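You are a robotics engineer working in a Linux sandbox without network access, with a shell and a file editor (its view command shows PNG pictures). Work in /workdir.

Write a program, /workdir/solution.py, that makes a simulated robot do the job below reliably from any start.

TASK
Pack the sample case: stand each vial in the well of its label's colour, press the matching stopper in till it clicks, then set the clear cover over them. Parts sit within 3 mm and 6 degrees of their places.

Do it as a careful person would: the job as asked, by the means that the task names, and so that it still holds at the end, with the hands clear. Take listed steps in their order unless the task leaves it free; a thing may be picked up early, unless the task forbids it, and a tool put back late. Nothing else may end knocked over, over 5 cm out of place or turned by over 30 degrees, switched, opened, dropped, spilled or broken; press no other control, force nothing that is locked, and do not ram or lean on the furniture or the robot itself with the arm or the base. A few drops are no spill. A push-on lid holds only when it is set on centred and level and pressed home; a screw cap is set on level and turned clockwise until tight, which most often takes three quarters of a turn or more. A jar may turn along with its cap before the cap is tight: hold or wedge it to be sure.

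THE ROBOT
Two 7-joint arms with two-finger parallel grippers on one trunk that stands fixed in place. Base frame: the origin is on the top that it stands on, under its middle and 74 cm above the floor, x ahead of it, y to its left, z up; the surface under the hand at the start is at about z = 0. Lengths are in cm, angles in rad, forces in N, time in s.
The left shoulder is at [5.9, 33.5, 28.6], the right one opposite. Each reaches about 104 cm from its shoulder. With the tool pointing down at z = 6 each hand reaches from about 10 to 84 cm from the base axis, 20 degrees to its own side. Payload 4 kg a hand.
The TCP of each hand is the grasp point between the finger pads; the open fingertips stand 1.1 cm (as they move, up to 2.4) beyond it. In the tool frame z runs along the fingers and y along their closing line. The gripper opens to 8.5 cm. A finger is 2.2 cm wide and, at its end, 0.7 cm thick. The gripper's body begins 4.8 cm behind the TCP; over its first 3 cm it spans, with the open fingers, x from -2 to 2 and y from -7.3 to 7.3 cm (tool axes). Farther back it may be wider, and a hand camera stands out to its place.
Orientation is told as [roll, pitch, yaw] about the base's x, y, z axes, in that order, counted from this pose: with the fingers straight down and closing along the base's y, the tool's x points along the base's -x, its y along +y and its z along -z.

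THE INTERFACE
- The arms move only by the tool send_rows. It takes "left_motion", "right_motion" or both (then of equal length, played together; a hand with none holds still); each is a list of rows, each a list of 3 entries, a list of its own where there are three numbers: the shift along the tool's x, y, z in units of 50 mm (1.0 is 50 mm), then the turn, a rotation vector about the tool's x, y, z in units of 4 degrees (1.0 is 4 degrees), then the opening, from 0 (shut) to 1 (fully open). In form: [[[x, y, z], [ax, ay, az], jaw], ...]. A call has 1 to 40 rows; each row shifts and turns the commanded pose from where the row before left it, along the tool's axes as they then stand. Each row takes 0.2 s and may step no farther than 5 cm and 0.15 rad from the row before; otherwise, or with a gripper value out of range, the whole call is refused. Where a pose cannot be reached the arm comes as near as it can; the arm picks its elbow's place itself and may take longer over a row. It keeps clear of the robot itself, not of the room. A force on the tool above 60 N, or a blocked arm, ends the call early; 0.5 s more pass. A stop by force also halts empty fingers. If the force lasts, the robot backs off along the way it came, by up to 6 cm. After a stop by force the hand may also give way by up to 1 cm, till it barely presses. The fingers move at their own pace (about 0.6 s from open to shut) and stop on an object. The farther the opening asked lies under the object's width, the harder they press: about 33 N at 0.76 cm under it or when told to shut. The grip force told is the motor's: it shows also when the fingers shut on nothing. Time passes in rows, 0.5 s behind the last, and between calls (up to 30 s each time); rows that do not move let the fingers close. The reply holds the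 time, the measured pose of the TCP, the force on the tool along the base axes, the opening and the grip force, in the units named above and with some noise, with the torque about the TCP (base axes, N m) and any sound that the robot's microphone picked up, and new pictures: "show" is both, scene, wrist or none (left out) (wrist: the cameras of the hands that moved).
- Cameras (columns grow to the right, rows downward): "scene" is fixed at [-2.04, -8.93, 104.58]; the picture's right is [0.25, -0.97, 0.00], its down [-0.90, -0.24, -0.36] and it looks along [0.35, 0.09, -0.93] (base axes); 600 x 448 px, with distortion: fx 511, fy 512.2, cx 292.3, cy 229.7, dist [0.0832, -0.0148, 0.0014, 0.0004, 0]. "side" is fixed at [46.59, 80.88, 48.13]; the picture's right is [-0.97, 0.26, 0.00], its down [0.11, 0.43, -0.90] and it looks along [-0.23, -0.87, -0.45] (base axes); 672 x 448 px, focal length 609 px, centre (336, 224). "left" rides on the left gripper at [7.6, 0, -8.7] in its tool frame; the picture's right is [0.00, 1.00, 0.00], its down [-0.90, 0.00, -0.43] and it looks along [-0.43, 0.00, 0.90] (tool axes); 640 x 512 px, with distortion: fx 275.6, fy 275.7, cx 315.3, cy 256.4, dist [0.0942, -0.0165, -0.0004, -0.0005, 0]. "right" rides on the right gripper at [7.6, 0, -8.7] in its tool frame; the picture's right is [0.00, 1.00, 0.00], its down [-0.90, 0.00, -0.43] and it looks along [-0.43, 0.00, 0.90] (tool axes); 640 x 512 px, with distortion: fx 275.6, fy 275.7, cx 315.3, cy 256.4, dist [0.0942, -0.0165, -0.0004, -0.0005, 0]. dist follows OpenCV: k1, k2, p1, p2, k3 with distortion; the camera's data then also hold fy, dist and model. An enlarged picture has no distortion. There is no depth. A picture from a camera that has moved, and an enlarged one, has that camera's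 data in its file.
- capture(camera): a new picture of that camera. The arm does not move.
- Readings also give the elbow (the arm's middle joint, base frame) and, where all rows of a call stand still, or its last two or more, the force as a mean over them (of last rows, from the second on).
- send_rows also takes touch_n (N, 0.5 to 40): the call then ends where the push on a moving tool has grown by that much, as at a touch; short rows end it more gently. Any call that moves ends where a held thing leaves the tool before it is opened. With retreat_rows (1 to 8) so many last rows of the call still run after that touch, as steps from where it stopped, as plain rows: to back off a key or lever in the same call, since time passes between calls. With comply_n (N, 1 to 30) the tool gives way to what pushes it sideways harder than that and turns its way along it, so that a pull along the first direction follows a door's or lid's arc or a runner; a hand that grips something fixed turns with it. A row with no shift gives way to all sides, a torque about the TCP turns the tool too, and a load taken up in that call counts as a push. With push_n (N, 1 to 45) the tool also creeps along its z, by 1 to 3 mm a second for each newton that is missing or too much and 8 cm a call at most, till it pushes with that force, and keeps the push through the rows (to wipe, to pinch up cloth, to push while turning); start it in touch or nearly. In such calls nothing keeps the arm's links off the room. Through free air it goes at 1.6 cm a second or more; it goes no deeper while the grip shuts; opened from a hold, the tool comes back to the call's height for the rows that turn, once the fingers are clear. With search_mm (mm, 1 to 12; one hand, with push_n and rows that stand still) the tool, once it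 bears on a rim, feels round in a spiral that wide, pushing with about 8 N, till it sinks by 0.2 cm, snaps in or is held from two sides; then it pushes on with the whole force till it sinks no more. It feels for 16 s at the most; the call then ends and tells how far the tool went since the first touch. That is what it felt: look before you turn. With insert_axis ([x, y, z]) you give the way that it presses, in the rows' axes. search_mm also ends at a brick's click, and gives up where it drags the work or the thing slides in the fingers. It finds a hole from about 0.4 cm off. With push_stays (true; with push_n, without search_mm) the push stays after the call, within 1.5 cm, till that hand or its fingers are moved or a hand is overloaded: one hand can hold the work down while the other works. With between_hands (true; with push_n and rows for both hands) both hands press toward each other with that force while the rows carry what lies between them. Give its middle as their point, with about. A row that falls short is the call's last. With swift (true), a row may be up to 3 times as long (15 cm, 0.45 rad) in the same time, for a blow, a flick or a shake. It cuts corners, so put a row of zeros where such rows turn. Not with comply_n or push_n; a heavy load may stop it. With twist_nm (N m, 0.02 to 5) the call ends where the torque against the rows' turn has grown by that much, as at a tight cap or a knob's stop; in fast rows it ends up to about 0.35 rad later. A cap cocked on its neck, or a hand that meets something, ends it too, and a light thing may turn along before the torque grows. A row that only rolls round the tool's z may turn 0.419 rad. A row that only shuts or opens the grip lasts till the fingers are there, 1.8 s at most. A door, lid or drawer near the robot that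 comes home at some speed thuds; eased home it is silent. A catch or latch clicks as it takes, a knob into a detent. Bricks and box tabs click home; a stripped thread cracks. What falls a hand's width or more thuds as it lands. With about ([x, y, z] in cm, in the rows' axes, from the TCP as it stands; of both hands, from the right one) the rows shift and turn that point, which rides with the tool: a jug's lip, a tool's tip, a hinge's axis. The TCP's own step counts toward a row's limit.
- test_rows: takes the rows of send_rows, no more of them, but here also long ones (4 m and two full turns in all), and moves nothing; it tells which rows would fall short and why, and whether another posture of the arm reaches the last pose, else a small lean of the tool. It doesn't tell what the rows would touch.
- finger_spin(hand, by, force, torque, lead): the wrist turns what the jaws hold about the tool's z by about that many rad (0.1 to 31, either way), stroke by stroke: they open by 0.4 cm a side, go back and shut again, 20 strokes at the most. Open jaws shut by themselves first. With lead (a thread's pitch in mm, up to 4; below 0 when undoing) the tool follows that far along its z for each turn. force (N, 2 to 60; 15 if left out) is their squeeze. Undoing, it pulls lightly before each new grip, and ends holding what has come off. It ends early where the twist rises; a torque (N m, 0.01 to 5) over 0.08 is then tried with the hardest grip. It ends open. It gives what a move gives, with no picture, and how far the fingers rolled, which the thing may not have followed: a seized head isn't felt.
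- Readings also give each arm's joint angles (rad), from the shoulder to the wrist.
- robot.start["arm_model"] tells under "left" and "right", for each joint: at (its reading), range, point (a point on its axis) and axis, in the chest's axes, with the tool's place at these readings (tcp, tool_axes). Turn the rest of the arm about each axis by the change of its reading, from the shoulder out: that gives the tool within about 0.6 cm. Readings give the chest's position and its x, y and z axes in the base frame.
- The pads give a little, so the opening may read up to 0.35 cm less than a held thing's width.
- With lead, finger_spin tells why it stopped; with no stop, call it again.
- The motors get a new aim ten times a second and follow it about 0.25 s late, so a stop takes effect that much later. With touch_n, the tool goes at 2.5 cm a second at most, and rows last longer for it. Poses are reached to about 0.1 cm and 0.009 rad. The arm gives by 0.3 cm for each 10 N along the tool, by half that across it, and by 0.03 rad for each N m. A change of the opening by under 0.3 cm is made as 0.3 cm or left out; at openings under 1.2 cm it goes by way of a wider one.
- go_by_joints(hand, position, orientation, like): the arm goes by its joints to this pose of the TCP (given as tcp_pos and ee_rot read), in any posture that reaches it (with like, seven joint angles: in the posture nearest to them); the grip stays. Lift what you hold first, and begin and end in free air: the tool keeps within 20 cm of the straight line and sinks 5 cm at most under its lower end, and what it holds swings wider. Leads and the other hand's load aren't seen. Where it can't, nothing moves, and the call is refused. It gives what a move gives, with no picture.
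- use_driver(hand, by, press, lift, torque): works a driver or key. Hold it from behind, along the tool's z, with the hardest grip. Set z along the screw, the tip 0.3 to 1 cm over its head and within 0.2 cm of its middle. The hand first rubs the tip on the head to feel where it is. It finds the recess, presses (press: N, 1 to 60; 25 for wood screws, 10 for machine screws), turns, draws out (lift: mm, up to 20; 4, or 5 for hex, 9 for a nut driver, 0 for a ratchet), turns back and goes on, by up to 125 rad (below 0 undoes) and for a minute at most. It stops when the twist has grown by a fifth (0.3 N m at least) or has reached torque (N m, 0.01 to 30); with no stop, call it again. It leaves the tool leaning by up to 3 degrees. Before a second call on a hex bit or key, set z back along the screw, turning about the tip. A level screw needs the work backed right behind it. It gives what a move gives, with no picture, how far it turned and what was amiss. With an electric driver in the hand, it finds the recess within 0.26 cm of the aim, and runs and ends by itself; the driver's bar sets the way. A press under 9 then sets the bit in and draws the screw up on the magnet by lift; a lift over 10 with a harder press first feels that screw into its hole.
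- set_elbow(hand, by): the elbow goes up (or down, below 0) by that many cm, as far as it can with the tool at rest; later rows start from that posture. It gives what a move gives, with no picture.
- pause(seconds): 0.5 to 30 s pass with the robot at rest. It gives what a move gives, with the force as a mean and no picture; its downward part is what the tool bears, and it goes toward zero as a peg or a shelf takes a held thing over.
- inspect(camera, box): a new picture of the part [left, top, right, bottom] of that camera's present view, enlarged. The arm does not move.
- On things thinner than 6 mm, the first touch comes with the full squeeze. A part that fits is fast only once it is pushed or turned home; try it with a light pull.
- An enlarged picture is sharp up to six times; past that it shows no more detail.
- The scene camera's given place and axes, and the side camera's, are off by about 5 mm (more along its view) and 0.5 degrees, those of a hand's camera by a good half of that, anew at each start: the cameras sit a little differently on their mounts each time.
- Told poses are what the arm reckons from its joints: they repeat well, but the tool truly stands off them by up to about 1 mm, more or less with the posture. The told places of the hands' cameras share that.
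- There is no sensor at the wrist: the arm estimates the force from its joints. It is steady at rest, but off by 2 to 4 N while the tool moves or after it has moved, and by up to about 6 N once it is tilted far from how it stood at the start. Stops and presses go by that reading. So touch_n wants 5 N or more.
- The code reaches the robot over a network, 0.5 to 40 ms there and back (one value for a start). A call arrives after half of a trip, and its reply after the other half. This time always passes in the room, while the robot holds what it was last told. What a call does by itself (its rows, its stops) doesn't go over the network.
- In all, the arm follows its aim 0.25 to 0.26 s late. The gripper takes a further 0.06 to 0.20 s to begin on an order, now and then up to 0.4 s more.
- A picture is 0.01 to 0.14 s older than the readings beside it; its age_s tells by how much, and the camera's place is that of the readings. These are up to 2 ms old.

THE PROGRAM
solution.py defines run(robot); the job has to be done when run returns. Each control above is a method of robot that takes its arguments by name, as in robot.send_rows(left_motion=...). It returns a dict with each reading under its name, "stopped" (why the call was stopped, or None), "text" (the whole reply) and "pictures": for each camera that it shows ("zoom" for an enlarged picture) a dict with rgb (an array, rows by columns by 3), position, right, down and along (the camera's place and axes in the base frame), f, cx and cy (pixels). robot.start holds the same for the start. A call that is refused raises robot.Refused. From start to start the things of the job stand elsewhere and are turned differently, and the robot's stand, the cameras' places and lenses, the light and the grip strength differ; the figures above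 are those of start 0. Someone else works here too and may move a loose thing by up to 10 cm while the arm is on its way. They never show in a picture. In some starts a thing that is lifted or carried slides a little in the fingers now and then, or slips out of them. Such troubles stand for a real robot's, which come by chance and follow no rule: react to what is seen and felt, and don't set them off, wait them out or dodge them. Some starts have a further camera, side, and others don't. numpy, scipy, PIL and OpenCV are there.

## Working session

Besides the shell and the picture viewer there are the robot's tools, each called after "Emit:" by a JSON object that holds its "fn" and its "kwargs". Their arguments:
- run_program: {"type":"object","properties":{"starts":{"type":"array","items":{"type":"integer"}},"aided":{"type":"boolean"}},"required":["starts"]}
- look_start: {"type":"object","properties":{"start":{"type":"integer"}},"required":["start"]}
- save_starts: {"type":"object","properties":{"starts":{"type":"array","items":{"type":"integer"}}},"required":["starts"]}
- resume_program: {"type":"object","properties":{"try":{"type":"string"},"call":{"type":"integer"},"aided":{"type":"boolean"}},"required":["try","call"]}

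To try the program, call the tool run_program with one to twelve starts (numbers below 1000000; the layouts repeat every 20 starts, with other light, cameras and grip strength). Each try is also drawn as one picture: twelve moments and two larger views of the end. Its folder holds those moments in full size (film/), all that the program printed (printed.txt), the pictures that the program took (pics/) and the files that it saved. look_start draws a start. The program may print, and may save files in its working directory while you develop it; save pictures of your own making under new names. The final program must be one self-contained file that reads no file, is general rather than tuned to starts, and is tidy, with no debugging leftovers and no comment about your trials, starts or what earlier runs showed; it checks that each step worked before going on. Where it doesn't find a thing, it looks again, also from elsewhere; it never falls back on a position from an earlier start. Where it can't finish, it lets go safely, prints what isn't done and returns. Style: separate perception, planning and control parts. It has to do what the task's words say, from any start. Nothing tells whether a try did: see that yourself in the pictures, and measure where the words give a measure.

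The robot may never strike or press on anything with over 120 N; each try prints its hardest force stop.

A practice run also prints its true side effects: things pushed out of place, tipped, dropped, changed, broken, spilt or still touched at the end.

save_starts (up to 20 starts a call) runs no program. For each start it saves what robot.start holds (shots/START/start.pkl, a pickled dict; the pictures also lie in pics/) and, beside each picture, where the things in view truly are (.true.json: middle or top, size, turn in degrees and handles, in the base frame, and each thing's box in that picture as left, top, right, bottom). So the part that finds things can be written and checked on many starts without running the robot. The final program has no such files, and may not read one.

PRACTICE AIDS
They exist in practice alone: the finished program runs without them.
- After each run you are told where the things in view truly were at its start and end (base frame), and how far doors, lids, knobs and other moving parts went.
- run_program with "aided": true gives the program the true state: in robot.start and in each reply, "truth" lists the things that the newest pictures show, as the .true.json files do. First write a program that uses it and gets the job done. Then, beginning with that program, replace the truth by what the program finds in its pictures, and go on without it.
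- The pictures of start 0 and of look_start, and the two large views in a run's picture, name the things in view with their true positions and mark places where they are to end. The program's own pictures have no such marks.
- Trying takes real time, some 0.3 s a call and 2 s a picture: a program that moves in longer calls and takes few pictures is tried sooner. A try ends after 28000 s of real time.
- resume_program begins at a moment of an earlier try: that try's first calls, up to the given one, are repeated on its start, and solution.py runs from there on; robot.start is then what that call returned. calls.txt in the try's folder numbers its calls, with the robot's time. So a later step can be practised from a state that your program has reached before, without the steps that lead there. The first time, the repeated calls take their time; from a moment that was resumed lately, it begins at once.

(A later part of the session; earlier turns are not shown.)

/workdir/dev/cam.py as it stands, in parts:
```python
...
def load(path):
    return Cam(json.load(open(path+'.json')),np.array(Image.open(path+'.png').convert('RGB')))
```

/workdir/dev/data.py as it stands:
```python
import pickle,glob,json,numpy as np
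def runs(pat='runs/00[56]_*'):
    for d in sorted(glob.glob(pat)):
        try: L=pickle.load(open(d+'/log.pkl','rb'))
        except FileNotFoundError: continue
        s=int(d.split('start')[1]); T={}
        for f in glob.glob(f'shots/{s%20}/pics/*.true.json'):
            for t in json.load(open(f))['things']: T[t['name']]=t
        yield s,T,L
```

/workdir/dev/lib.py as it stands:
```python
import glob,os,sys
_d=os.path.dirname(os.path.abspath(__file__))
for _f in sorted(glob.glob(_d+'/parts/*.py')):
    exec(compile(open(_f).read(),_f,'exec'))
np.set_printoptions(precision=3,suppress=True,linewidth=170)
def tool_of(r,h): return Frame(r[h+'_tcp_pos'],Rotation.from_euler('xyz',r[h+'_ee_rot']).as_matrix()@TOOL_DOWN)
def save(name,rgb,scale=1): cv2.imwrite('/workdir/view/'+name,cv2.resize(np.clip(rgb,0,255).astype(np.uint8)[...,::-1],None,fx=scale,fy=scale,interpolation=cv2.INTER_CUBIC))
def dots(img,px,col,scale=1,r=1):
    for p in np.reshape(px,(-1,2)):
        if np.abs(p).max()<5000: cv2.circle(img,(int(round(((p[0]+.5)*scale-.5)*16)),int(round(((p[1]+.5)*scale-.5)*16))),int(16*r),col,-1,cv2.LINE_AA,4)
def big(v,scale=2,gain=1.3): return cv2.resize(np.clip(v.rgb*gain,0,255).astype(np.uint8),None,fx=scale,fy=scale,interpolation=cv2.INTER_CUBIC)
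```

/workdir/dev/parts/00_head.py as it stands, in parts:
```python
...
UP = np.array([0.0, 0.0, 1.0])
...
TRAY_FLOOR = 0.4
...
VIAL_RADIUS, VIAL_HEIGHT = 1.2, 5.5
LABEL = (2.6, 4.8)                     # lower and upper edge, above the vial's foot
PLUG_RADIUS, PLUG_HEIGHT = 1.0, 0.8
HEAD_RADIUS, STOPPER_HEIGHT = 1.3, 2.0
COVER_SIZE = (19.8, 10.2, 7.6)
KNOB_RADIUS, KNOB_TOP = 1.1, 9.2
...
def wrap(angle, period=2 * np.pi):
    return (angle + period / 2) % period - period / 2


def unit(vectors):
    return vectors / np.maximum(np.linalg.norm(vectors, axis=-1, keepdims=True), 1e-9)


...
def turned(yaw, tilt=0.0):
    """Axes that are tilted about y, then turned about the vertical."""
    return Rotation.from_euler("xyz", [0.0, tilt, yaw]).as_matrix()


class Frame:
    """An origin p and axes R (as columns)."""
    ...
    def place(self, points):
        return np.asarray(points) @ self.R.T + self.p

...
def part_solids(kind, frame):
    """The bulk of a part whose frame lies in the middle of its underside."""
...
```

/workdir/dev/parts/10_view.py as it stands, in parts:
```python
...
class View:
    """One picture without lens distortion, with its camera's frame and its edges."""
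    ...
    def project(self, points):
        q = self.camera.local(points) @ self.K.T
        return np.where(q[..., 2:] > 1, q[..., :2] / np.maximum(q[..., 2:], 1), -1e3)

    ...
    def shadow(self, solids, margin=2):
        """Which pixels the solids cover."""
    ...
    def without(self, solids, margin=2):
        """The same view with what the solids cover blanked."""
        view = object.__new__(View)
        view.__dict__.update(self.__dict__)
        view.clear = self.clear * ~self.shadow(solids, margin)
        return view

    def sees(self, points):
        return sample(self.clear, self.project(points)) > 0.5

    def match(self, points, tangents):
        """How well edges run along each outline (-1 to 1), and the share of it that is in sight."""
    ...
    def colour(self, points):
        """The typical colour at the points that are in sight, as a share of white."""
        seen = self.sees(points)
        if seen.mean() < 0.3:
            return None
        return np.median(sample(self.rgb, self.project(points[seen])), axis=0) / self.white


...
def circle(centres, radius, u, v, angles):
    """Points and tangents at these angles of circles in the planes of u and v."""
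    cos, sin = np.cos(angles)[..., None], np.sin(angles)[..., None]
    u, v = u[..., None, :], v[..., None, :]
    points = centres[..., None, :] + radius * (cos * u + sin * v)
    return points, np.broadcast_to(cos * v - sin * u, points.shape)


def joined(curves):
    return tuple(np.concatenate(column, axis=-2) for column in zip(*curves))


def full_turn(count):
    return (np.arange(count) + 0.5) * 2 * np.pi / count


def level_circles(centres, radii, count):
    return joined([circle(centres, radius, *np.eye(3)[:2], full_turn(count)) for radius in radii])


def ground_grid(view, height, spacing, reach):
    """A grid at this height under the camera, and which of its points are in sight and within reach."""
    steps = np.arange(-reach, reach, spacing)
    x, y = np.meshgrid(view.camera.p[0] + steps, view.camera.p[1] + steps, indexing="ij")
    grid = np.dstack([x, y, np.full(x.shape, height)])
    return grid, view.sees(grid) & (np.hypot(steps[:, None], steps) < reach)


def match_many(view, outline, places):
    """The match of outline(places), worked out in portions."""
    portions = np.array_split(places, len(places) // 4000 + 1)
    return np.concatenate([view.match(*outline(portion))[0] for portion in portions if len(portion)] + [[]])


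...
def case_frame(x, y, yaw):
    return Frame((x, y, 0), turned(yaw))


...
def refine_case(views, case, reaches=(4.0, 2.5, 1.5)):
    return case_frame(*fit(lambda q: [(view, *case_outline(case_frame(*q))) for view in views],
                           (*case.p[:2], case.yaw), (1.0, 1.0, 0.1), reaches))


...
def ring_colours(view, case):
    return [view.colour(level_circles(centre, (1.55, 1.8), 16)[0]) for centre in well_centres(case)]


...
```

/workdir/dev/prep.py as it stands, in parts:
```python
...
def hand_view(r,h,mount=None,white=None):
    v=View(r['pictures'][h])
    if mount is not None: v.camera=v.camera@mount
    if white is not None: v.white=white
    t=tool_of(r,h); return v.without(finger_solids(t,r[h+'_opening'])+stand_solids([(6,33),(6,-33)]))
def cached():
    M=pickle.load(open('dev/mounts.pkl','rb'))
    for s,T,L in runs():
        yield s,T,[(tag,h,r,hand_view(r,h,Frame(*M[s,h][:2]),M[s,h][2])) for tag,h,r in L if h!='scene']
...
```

View /workdir/view/a.png

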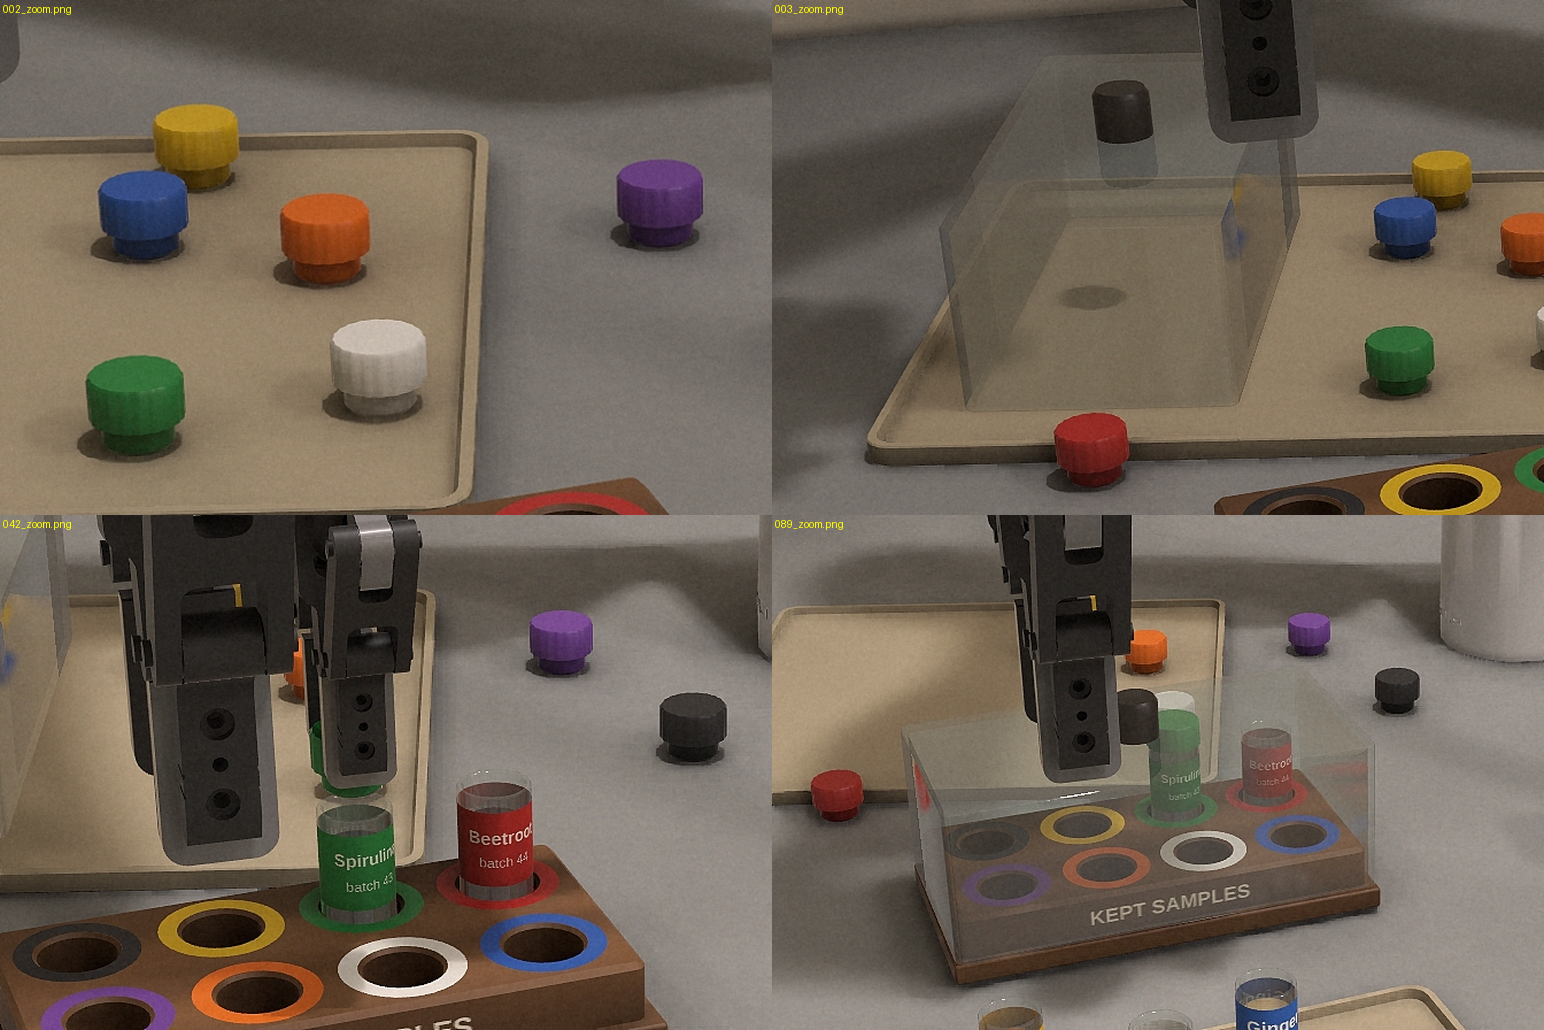

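```bash
cd /workdir && sed -i 's/^LABEL = (2.6, 4.8) /LABEL = (2.5, 5.0) /' dev/parts/00_head.py && cat > dev/parts/20_parts.py <<'EOF'

# -------------------------------------------------------------------------------------- round parts

# The drum that shows best on each round part: radius, lower and upper end, radius of the upper end.
DRUMS = {"vial": (VIAL_RADIUS, *LABEL, VIAL_RADIUS),
         "stopper": (HEAD_RADIUS - 0.02, PLUG_HEIGHT + 0.03, STOPPER_HEIGHT - 0.05, HEAD_RADIUS - 0.07),
         "cover": (KNOB_RADIUS, COVER_SIZE[2], KNOB_TOP, KNOB_RADIUS - 0.08)}


def facing(eye, feet, axis, radius):
    """Axes across a drum, the first toward the eye, and half the angle of the side that the eye sees."""
    across = eye - feet
    across = across - (across @ axis)[..., None] * axis
    distance = np.maximum(np.linalg.norm(across, axis=-1, keepdims=True), radius * 1.05)
    return unit(across), np.cross(axis, unit(across)), np.arccos(radius / distance)


def drum_outline(kind, eye, feet, axis=UP, detail=1):
    """The upper end of a part's drum, the near half of its lower end, and its two flanks."""
    radius, low, high, top_radius = DRUMS[kind]
    u, v, half = facing(eye, feet, axis, radius)
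    top = full_turn(14 * detail) if kind != "cover" else np.linspace(1.5, 4.8, 10 * detail)
    curves = [circle(feet + high * axis, top_radius, u, v, top),
              circle(feet + low * axis, radius, u, v, half * np.linspace(-0.9, 0.9, 8 * detail))]
    for height in np.linspace(low, high, int((high - low) * 1.3 * detail) + 3)[1:-1]:
        points = circle(feet + height * axis, radius, u, v, half * np.array([-1, 1]))[0]
        curves.append((points, np.broadcast_to(axis, points.shape)))
    return joined(curves)


def paint_points(kind, eye, frame):
    """Points that show a part's own colour."""
    radius, low, high, _ = DRUMS[kind]
    u, v, half = facing(eye, frame.p, frame.axis, radius)
    if kind == "vial":
        middles = frame.p + np.linspace(low + 0.4, high - 0.4, 6)[:, None] * frame.axis
        return circle(middles, radius, u, v, half * np.linspace(-0.65, 0.65, 9))[0].reshape(-1, 3)
    return joined([circle(frame.p + high * frame.axis, r, u, v, full_turn(12)) for r in (0.35, 0.75)])[0]


def refine_standing(views, kind, foot, height_spread):
    def outlines(foot):
        return [(view, *drum_outline(kind, view.camera.p, foot, detail=3)) for view in views]

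    return fit(outlines, foot, (0.5, 0.5, height_spread), (2.5, 1.5))


def search_standing(view, kind, reach, least):
    """Feet of whatever looks like a standing part of this kind, the best match first, with the match."""
    grid, seen = ground_grid(view, TRAY_FLOOR + DRUMS[kind][2], 0.2, reach)
    feet = grid - DRUMS[kind][2] * UP
    scores = np.zeros(seen.shape)
    scores[seen] = match_many(view, lambda at: drum_outline(kind, view.camera.p, at), feet[seen])
    peaks = (scores == ndimage.maximum_filter(scores, 7)) & (scores > least - 0.1)
    found = []
    for foot in feet[peaks][np.argsort(-scores[peaks])[:24]]:
        foot = refine_standing([view], kind, foot, 0.15)
        score = view.match(*drum_outline(kind, view.camera.p, foot, detail=2))[0]
        if score > least:
            found.append((float(score), foot))
    return sorted(found, key=lambda entry: -entry[0])

EOF
cat > dev/t_det.py <<'EOF'
from prep import *
import pickle
R=[]
for s,T,L in cached():
    t=T['sample case']; case=case_frame(*t['centre'][:2],np.radians(t['yaw']))
    t=T['case cover']; cov=Frame((*t['centre'][:2],0.4),turned(np.radians(t['yaw'])))
    for i,(tag,h,r,v) in enumerate(L):
        v=v.without(part_solids('case',case)+part_solids('cover',cov))
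        t0=time.time()
        for k in('vial','stopper'):
            for sc,foot in search_standing(v,k,32,0.42):
                e=v.camera.p-foot-[0,0,DRUMS[k][2]]; ang=np.degrees(np.arccos(e[2]/np.linalg.norm(e)))
                d={n:np.linalg.norm(np.array(t['centre'][:2])-foot[:2]) for n,t in T.items() if k in n}
                n=min(d,key=d.get)
                col=v.colour(paint_points(k,v.camera.p,Frame(foot)))
                ring=v.colour(level_circles(foot,(2.6,3.2),16)[0])
                R.append(dict(s=s,i=i,tag=tag,h=h,k=k,sc=sc,foot=foot,ang=ang,dist=np.linalg.norm(e),true=n if d[n]<0.9 else None,err=foot-[*T[n]['centre'][:2],T[n]['foot_top_z'][0]],col=col,bg=ring,px=v.project(foot+[0,0,DRUMS[k][2]])))
    print(s,len(R),time.time()-t0)
pickle.dump(R,open('dev/det.pkl','wb'))
EOF
python3 dev/t_det.py && python3 - <<'EOF'
import pickle,numpy as np
np.set_printoptions(precision=2,suppress=True,linewidth=170)
R=pickle.load(open('/workdir/dev/det.pkl','rb'))
for k in('vial','stopper'):
    print(k,'false',np.histogram([r['sc'] for r in R if r['k']==k and not r['true']],np.arange(.4,1.01,.05))[0])
    for c in 'red orange yellow green blue purple white black'.split():
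        X=[r for r in R if r['true']==c+' '+k]
        if X: print(' ',c.ljust(7),np.histogram([r['sc'] for r in X],np.arange(.4,1.01,.05))[0],np.mean([r['err'] for r in X],0),np.std([r['err'] for r in X],0))
EOF
```

```text
12 194 0.20044398307800293
2 414 0.24062037467956543
21 654 0.31046080589294434
23 888 0.2264728546142578
26 1153 0.22014737129211426
27 1332 0.24833440780639648
29 1544 0.301898717880249
34 1735 0.23044228553771973
36 1924 0.299788236618042
38 2143 0.23912644386291504
vial false [122 123  87  76  65  49  35  22  15   3   0   0]
  red     [0 0 0 2 1 2 1 7 5 8 1 0] [ 0.01 -0.05  0.  ] [0.11 0.1  0.03]
  orange  [ 0  1  0  0  3  3  4  2 12 10  3  0] [-0.01 -0.04  0.01] [0.13 0.15 0.03]
  yellow  [ 0  0  0  0  1  1  0 10 10 17  6  0] [ 0.   -0.01  0.01] [0.09 0.1  0.04]
  green   [ 0  0  2  1  1  0  3 11 17 13  5  0] [-0.01 -0.04  0.02] [0.11 0.19 0.04]
  blue    [ 0  0  0  0  0  1  4  6 12 10  7  0] [-0.01 -0.04  0.04] [0.15 0.11 0.04]
  purple  [ 0  0  0  1  0  2  5  9 13  5  1  0] [-0.01 -0.03  0.02] [0.08 0.09 0.04]
  white   [1 2 5 8 4 7 8 3 1 1 0 0] [-0.04  0.02  0.01] [0.14 0.14 0.02]
  black   [ 1  0  0  0  0  0  3  6 13 12  6  0] [ 0.01 -0.03  0.02] [0.1  0.15 0.04]
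stopper false [110 155 145 126  99  73  54  54  58  48   5   0]
  red     [ 0  1  2  2  5  4  7 13 26  8  0  0] [-0.02  0.15  0.11] [0.16 0.25 0.19]
  orange  [0 0 1 1 0 4 7 7 6 6 0 0] [0.25 0.18 0.3 ] [0.2  0.31 0.15]
  yellow  [ 1  0  0  2  1  1  0  8 14 12  2  1] [ 0.01  0.05 -0.03] [0.1  0.12 0.02]
  green   [ 1  1  0  1  2  7 16 20 21  4  0  0] [0.01 0.09 0.01] [0.15 0.16 0.12]
  purple  [ 0  0  2  4 11  7  8 13  1  1  0  0] [0.15 0.13 0.21] [0.21 0.24 0.2 ]
  black   [ 0  1  1  3  2  8 11  6  5  0  0  0] [0.18 0.1  0.12] [0.23 0.24 0.2 ]
```

```bash
cd /workdir && cat > dev/t_det2.py <<'EOF'
from prep import *
import pickle
R=pickle.load(open('dev/det.pkl','rb'))
tiles=[]
for s,T,L in cached():
    for i,(tag,h,r,v) in enumerate(L):
        X=sorted([r for r in R if r['s']==s and r['i']==i],key=lambda r:-r['sc'])
        taken=np.zeros(v.clear.shape,bool)
        for r in X:
            sh=v.shadow(part_solids(r['k'],Frame(r['foot'])),0)
            r['keep']=(sh&taken).sum()/max(sh.sum(),1)<0.4
            if r['keep']: taken|=sh
            if r['keep'] and not r['true'] and r['sc']>0.55:
                x,y=r['px']; im=cv2.getRectSubPix(np.clip(v.rgb/v.white*190,0,255).astype(np.uint8),(64,64),(float(x),float(y)))
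                im=cv2.resize(im,(96,96)); cv2.putText(im,f"{r['k'][0]} {r['sc']:.2f} {int(r['dist'])}",(1,10),0,0.38,(255,255,0))
                col=r['col']; 
                tiles.append((r['sc'],im,col))
pickle.dump(R,open('dev/det.pkl','wb'))
print(len(tiles))
tiles=[t for t in tiles if t[2] is None or not (t[2][2]>1.8*t[2][0])]
tiles.sort(key=lambda t:-t[0]); ims=[t[1] for t in tiles][:160]; ims+=[np.zeros((96,96,3),np.uint8)]*(-len(ims)%16)
save('a.png',np.vstack([np.hstack(ims[i:i+16]) for i in range(0,len(ims),16)]))
print('true lost',[(r['true'],round(r['sc'],2),int(r['ang'])) for r in R if r['true'] and not r['keep']])
EOF
python3 dev/t_det2.py
```

```text
207
true lost [('purple vial', 0.84, 3), ('blue vial', 0.69, 25), ('orange vial', 0.61, 25), ('white vial', 0.49, 27), ('green vial', 0.72, 32), ('orange vial', 0.69, 13), ('white vial', 0.66, 11), ('purple vial', 0.66, 27), ('orange vial', 0.65, 21), ('orange vial', 0.61, 23), ('orange vial', 0.82, 21), ('white vial', 0.45, 42), ('green vial', 0.52, 43), ('green stopper', 0.69, 28), ('green vial', 0.84, 20), ('white vial', 0.69, 11), ('white vial', 0.78, 29), ('red stopper', 0.8, 19), ('green stopper', 0.67, 40), ('purple vial', 0.71, 16), ('red vial', 0.78, 11), ('black vial', 0.82, 27), ('white vial', 0.73, 9), ('red stopper', 0.82, 19), ('green stopper', 0.72, 23), ('purple stopper', 0.65, 31), ('purple vial', 0.82, 14), ('red vial', 0.66, 22), ('orange vial', 0.77, 13), ('black vial', 0.7, 12), ('purple vial', 0.7, 41), ('white vial', 0.6, 31), ('black vial', 0.74, 14), ('orange vial', 0.68, 6), ('black vial', 0.77, 27), ('red stopper', 0.76, 17), ('green stopper', 0.69, 23), ('purple stopper', 0.63, 45), ('orange stopper', 0.71, 43), ('purple stopper', 0.51, 51), ('white vial', 0.74, 27), ('purple stopper',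 0.6, 47), ('black stopper', 0.57, 44), ('orange stopper', 0.59, 51), ('green vial', 0.58, 26), ('black vial', 0.83, 21), ('white vial', 0.6, 20), ('white vial', 0.68, 28), ('black vial', 0.44, 53), ('purple vial', 0.79, 16), ('white vial', 0.56, 34), ('white vial', 0.66, 29), ('white vial', 0.58, 12), ('white vial', 0.57, 15), ('green vial', 0.76, 45), ('red stopper', 0.78, 28), ('white vial', 0.57, 22), ('yellow vial', 0.78, 30), ('white vial', 0.6, 19), ('white vial', 0.53, 47), ('white vial', 0.5, 42), ('white vial', 0.53, 48), ('yellow stopper', 0.79, 29), ('green stopper', 0.73, 37), ('black stopper', 0.69, 31), ('purple stopper', 0.58, 51), ('red vial', 0.8, 18), ('black vial', 0.8, 31), ('green vial', 0.79, 23), ('white vial', 0.71, 18), ('red vial', 0.83, 41), ('yellow vial', 0.76, 16), ('white vial', 0.65, 28), ('black vial', 0.79, 28), ('green vial', 0.5, 35), ('purple stopper', 0.54, 42), ('green stopper', 0.8, 24)]
```

View /workdir/view/a.png

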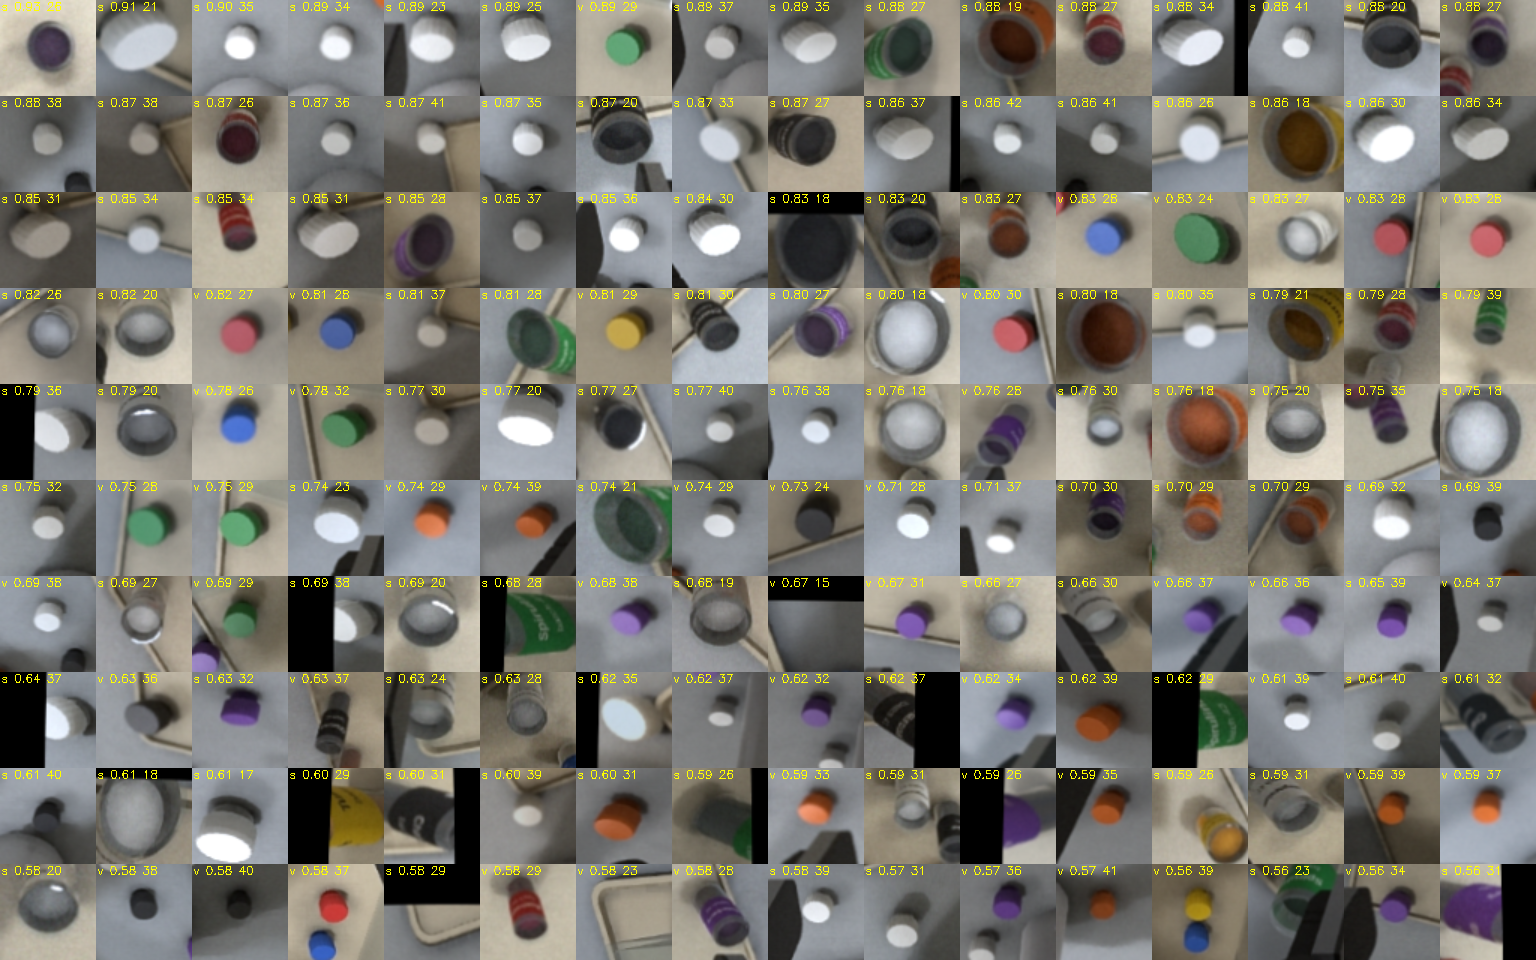

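```bash
cd /workdir && cat > dev/t_col.py <<'EOF'
from prep import *
import pickle,colorsys
R=pickle.load(open('dev/det.pkl','rb'))
def feat(c):
    c=np.array(c,float); h,s,v=colorsys.rgb_to_hsv(*c); return np.array([(h*360+30)%360-30,s,v])
for k in('vial','stopper'):
    for c in 'red orange yellow green blue purple white black'.split():
        X=[r for r in R if r['true']==c+' '+k and r['col'] is not None and r['ang']>15 and r['sc']>0.55 and r['bg'] is not None]
        if not X and k=='stopper':
            X=[r for r in R if not r['true'] and r['k']==k and r['h']=='right' and r['foot'][1]<-8 and r['keep'] and r['sc']>.7 and r['col'] is not None and r['bg'] is not None and (r['col'][2]>1.8*r['col'][0] if c=='blue' else feat(r['col'])[1]<.3)]
        F=np.array([[*feat(r['col']),r['col'].mean()/r['bg'].mean()] for r in X])
        print(k,c.ljust(7),len(X),*[np.percentile(F[:,j],[0,5,50,95,100]).round(0 if j==0 else 2) for j in range(4)])
# rings
D={}
for s,T,L in cached():
    t=T['sample case']; case=case_frame(*t['centre'][:2],np.radians(t['yaw']))
    for tag,h,r,v in L:
        if tag=='calib':
            c=refine_case([v],case)
            for i,col in enumerate(ring_colours(v,c)):
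                if col is not None: D.setdefault(i,[]).append(feat(col))
for i in D:
    F=np.array(D[i]); print('ring',i,len(F),*[np.percentile(F[:,j],[0,5,50,95,100]).round(0 if j==0 else 2) for j in range(3)])
EOF
python3 dev/t_col.py
```

```text
vial red     24 [3. 4. 5. 7. 8.] [0.56 0.58 0.74 0.77 0.78] [0.46 0.46 0.54 0.61 0.68] [0.29 0.32 0.38 0.49 0.53]
vial orange  33 [20. 21. 23. 24. 32.] [0.27 0.71 0.84 0.88 0.9 ] [0.42 0.51 0.66 0.78 0.96] [0.39 0.42 0.51 0.69 0.9 ]
vial yellow  45 [43. 44. 46. 48. 48.] [0.64 0.72 0.86 0.89 0.89] [0.47 0.52 0.64 0.93 1.06] [0.46 0.49 0.59 0.8  0.89]
vial green   51 [ 77. 115. 127. 132. 134.] [0.18 0.37 0.52 0.63 0.65] [0.33 0.34 0.41 0.56 0.65] [0.28 0.31 0.41 0.53 0.62]
vial blue    37 [ -1. 214. 220. 225. 226.] [0.06 0.36 0.57 0.7  0.71] [0.32 0.36 0.48 0.74 0.92] [0.32 0.36 0.45 0.67 0.72]
vial purple  33 [270. 270. 279. 288. 291.] [0.32 0.33 0.49 0.57 0.6 ] [0.26 0.28 0.4  0.58 0.76] [0.38 0.39 0.47 0.7  0.76]
vial white   28 [28. 29. 44. 55. 60.] [0.04 0.06 0.11 0.16 0.21] [0.5  0.52 0.61 0.74 1.01] [0.72 0.74 0.82 1.02 1.1 ]
vial black   38 [17. 23. 37. 50. 54.] [0.03 0.07 0.16 0.27 0.35] [0.13 0.14 0.19 0.26 0.29] [0.14 0.18 0.26 0.36 0.48]
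stopper red     65 [-8. -4.  1.  3.  4.] [0.45 0.5  0.69 0.74 0.75] [0.45 0.64 0.93 1.09 1.1 ] [0.58 0.61 0.71 0.84 0.88]
stopper orange  31 [19. 20. 22. 23. 24.] [0.58 0.66 0.79 0.84 0.84] [0.57 0.64 0.99 1.24 1.25] [0.82 0.84 0.93 1.08 1.16]
stopper yellow  38 [43. 45. 47. 49. 50.] [0.61 0.63 0.82 0.87 0.87] [0.58 0.64 0.97 1.22 1.26] [0.86 0.92 0.99 1.17 1.25]
stopper green   67 [122. 125. 135. 139. 146.] [0.31 0.38 0.57 0.64 0.65] [0.4  0.42 0.68 0.84 0.88] [0.54 0.56 0.65 0.77 1.05]
stopper blue    32 [220. 221. 222. 224. 224.] [0.52 0.55 0.66 0.71 0.72] [0.36 0.4  0.75 1.06 1.12] [0.49 0.6  0.78 0.93 0.98]
stopper purple  45 [261. 261. 267. 274. 275.] [0.33 0.39 0.52 0.58 0.59] [0.37 0.49 0.75 0.99 1.01] [0.71 0.74 0.85 1.11 1.23]
stopper white   34 [ 34.  35. 212. 219. 223.] [0.01 0.01 0.04 0.1  0.11] [0.5  0.81 1.13 1.45 1.55] [0.62 1.47 1.62 1.74 1.77]
stopper black   35 [-30.   5. 222. 253. 259.] [0.01 0.03 0.07 0.16 0.18] [0.15 0.18 0.31 0.49 0.59] [0.32 0.34 0.42 0.61 0.81]
ring 0 60 [-3. -2.  1.  3.  4.] [0.48 0.49 0.64 0.71 0.73] [0.58 0.64 0.81 1.01 1.21]
ring 1 60 [221. 222. 223. 225. 225.] [0.47 0.49 0.64 0.67 0.68] [0.65 0.66 0.77 1.   1.26]
ring 2 60 [123. 127. 131. 137. 139.] [0.39 0.4  0.49 0.56 0.57] [0.4  0.45 0.6  0.84 0.96]
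ring 3 60 [-25. -17.  81. 241. 326.] [0.   0.   0.01 0.05 0.08] [0.74 0.86 1.   1.32 1.54]
ring 4 60 [44. 45. 47. 48. 51.] [0.53 0.6  0.71 0.83 0.84] [0.65 0.72 1.02 1.32 1.41]
ring 5 60 [18. 19. 20. 22. 22.] [0.56 0.59 0.74 0.81 0.83] [0.6  0.72 0.97 1.28 1.4 ]
ring 6 60 [-17.  21. 228. 254. 311.] [0.02 0.04 0.08 0.18 0.25] [0.14 0.15 0.43 0.56 0.61]
ring 7 60 [261. 262. 265. 277. 280.] [0.41 0.42 0.49 0.53 0.56] [0.35 0.43 0.88 1.06 1.11]
```

```bash
cd /workdir && cat >> dev/parts/20_parts.py <<'EOF'

# -------------------------------------------------------------------------------------- the cover

def cover_edges(cover, count=40):
    """The edges of the cover's roof and its four upright corners."""
    x, y, z = np.array(COVER_SIZE) * (0.5, 0.5, 1)
    corners = np.array([[x, y, z], [-x, y, z], [-x, -y, z], [x, -y, z]])
    curves = []
    for a, b in [*zip(corners, np.roll(corners, 1, 0)), *zip(corners, corners * (1, 1, 0))]:
        shares = np.linspace(0.04, 0.96, int(count * np.linalg.norm(b - a) / COVER_SIZE[0]))
        points = cover.place(a + shares[:, None] * (b - a))
        curves.append((points, np.broadcast_to(cover.R @ unit(b - a), points.shape)))
    return joined(curves)


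def cover_outline(eye, cover):
    return joined([cover_edges(cover), drum_outline("cover", eye, cover.p, cover.axis, detail=3)])


def cover_match(views, cover):
    return np.mean([view.match(*cover_edges(cover))[0] for view in views])


def refine_cover(views, foot):
    """The cover's frame, given about where its knob stands."""
    foot = refine_standing(views, "cover", foot, 0.3)
    yaw = max(np.arange(0, np.pi, 0.008), key=lambda yaw: cover_match(views, Frame(foot, turned(yaw))))

    def outlines(q):
        return [(view, *cover_outline(view.camera.p, Frame(q[:3], turned(q[3])))) for view in views]

    found = fit(outlines, (*foot, yaw), (0.2, 0.2, 0.2, 0.03), (2.5, 1.5))
    return Frame(found[:3], turned(found[3]))

EOF
cat > dev/t_cov.py <<'EOF'
from prep import *
ims=[]
for s,T,L in cached():
    t=T['case cover']; cov=Frame((*t['centre'][:2],0.4),turned(np.radians(t['yaw'])))
    V=[(tag,v) for tag,h,r,v in L if h=='right' and v.sees(cov.p+[0,0,8.5]) and np.linalg.norm(v.camera.p[:2]-cov.p[:2])<30]
    out=[]
    for tag,v in V:
        f=search_standing(v,'cover',30,0.42); k=[i for i,(sc,p) in enumerate(f) if np.linalg.norm(p-cov.p)<0.8]
        c=refine_cover([v],cov.p); ms=np.array([cover_match([v],Frame(c.p,turned(c.yaw+d))) for d in np.arange(0.1,3.04,0.02)])
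        out.append(f"{tag[:3]} k{f[k[0]][0] if k else 0:.2f} {np.degrees(wrap(c.yaw-cov.yaw,np.pi)):+.2f} m{cover_match([v],c):.2f}/{ms.max():.2f}")
    W=[v for _,v in V]; t0=time.time(); c=refine_cover(W,cov.p); print(s,c.p-cov.p,np.degrees(wrap(c.yaw-cov.yaw,np.pi)).round(2),cover_match(W,c).round(2),round(time.time()-t0,1),' | '.join(out))
    v=[v for tag,v in V if tag=='cover'][0]; im=big(v,1,190/v.white.mean()*1.2); dots(im,v.project(cover_edges(c,12)[0]),(255,0,0),1,1); ims.append(im[:420])
save('a.png',np.vstack([np.hstack(ims[i:i+3]) for i in (0,3,6)]),0.85)
EOF
python3 dev/t_cov.py
```

```text
12 [ 0.084 -0.196 -0.209] -0.69 0.51 3.4 sur k0.98 -0.74 m0.58/0.20 | cov k0.96 -2.14 m0.33/0.16 | cov k0.98 -0.05 m0.24/0.17
2 [ 0.113  0.127 -0.115] 0.34 0.43 3.3 sur k0.98 -0.37 m0.43/0.29 | cov k0.97 +2.52 m0.32/0.17 | cov k0.98 -1.21 m0.29/0.20
21 [ 0.001  0.084 -0.242] -0.29 0.41 3.1 sur k0.98 -0.18 m0.44/0.14 | cov k0.98 -0.23 m0.35/0.18 | cov k0.98 -0.20 m0.45/0.10
23 [-0.055  0.014 -0.277] 0.48 0.5 3.4 sur k0.83 +0.30 m0.42/0.35 | cov k0.97 +0.56 m0.33/0.20 | cov k0.99 +1.01 m0.45/0.23
26 [ 0.002 -0.01  -0.223] -0.01 0.44 3.4 sur k0.99 +0.29 m0.59/0.14 | cov k0.97 -2.36 m0.41/0.32 | cov k0.99 +0.13 m0.42/0.20
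27 [ 0.096 -0.019 -0.243] -0.37 0.33 4.2 sur k0.00 +0.15 m0.12/0.09 | sur k0.98 -0.36 m0.41/0.14 | cov k0.99 -0.63 m0.48/0.18 | cov k0.99 -0.54 m0.39/0.18
29 [ 0.021 -0.04   0.034] -0.79 0.25 3.4 sur k0.98 -0.56 m0.28/0.11 | cov k0.98 -1.17 m0.28/0.11 | cov k0.98 -0.60 m0.42/0.14
34 [0.13  0.126 0.002] -0.34 0.47 3.2 sur k0.99 -0.33 m0.63/0.27 | cov k0.97 -1.40 m0.38/0.17 | cov k0.98 -0.43 m0.57/0.18
36 [-0.054  0.126 -0.331] 0.06 0.39 4.4 sur k0.93 +1.96 m0.11/0.05 | sur k0.97 +0.10 m0.43/0.14 | cov k0.98 +0.20 m0.30/0.14 | cov k0.98 -0.74 m0.32/0.21
38 [-0.045  0.041 -0.352] -0.28 0.37 4.2 sur k0.98 -0.33 m0.44/0.15 | sur k0.96 -1.60 m0.12/0.07 | cov k0.95 -0.20 m0.28/0.16 | cov k0.97 -0.63 m0.42/0.12
```

View /workdir/view/a.png

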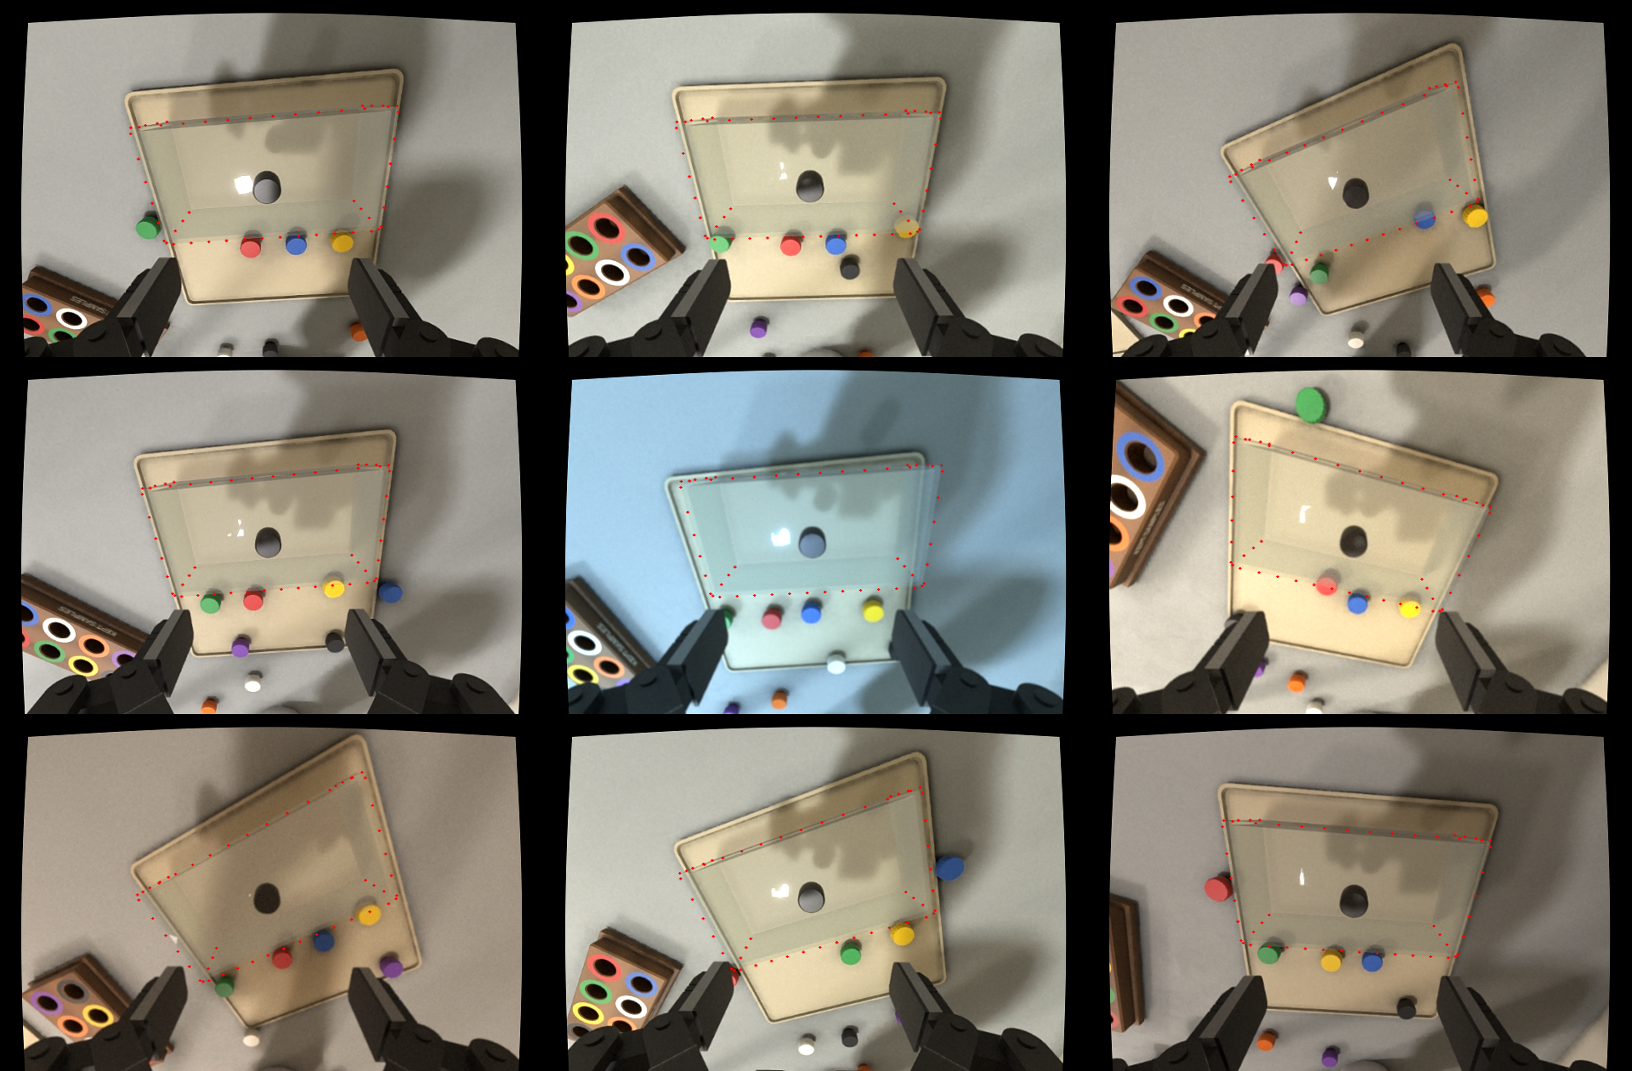

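```bash
cd /workdir && cat > dev/t_cov2.py <<'EOF'
from prep import *
import pickle
ims=[]
def enh(v):
    g=np.log(v.rgb.mean(2)+5); g=cv2.GaussianBlur(g,(0,0),0.8); d=g-cv2.GaussianBlur(g,(0,0),5)
    return np.repeat(np.clip(128+d*2000,0,255)[...,None],3,2).astype(np.uint8)
for s,T,L in cached():
    if s in (21,34):
        for tag,h,r,v in L:
            if tag=='cover': ims.append(enh(v)[20:420,100:600])
L=pickle.load(open('runs/003_start0/log.pkl','rb'))
for t,r in L[-10:]:
    if t in('lift','carry','above','set'): ims.append(enh(View(r['pictures']['right']))[20:420,50:550])
ims+=[np.zeros_like(ims[0])]
save('a.png',np.vstack([np.hstack(ims[i:i+3]) for i in (0,3,6)]),1.1)
EOF
python3 dev/t_cov2.py
```

```text
(no output)
```

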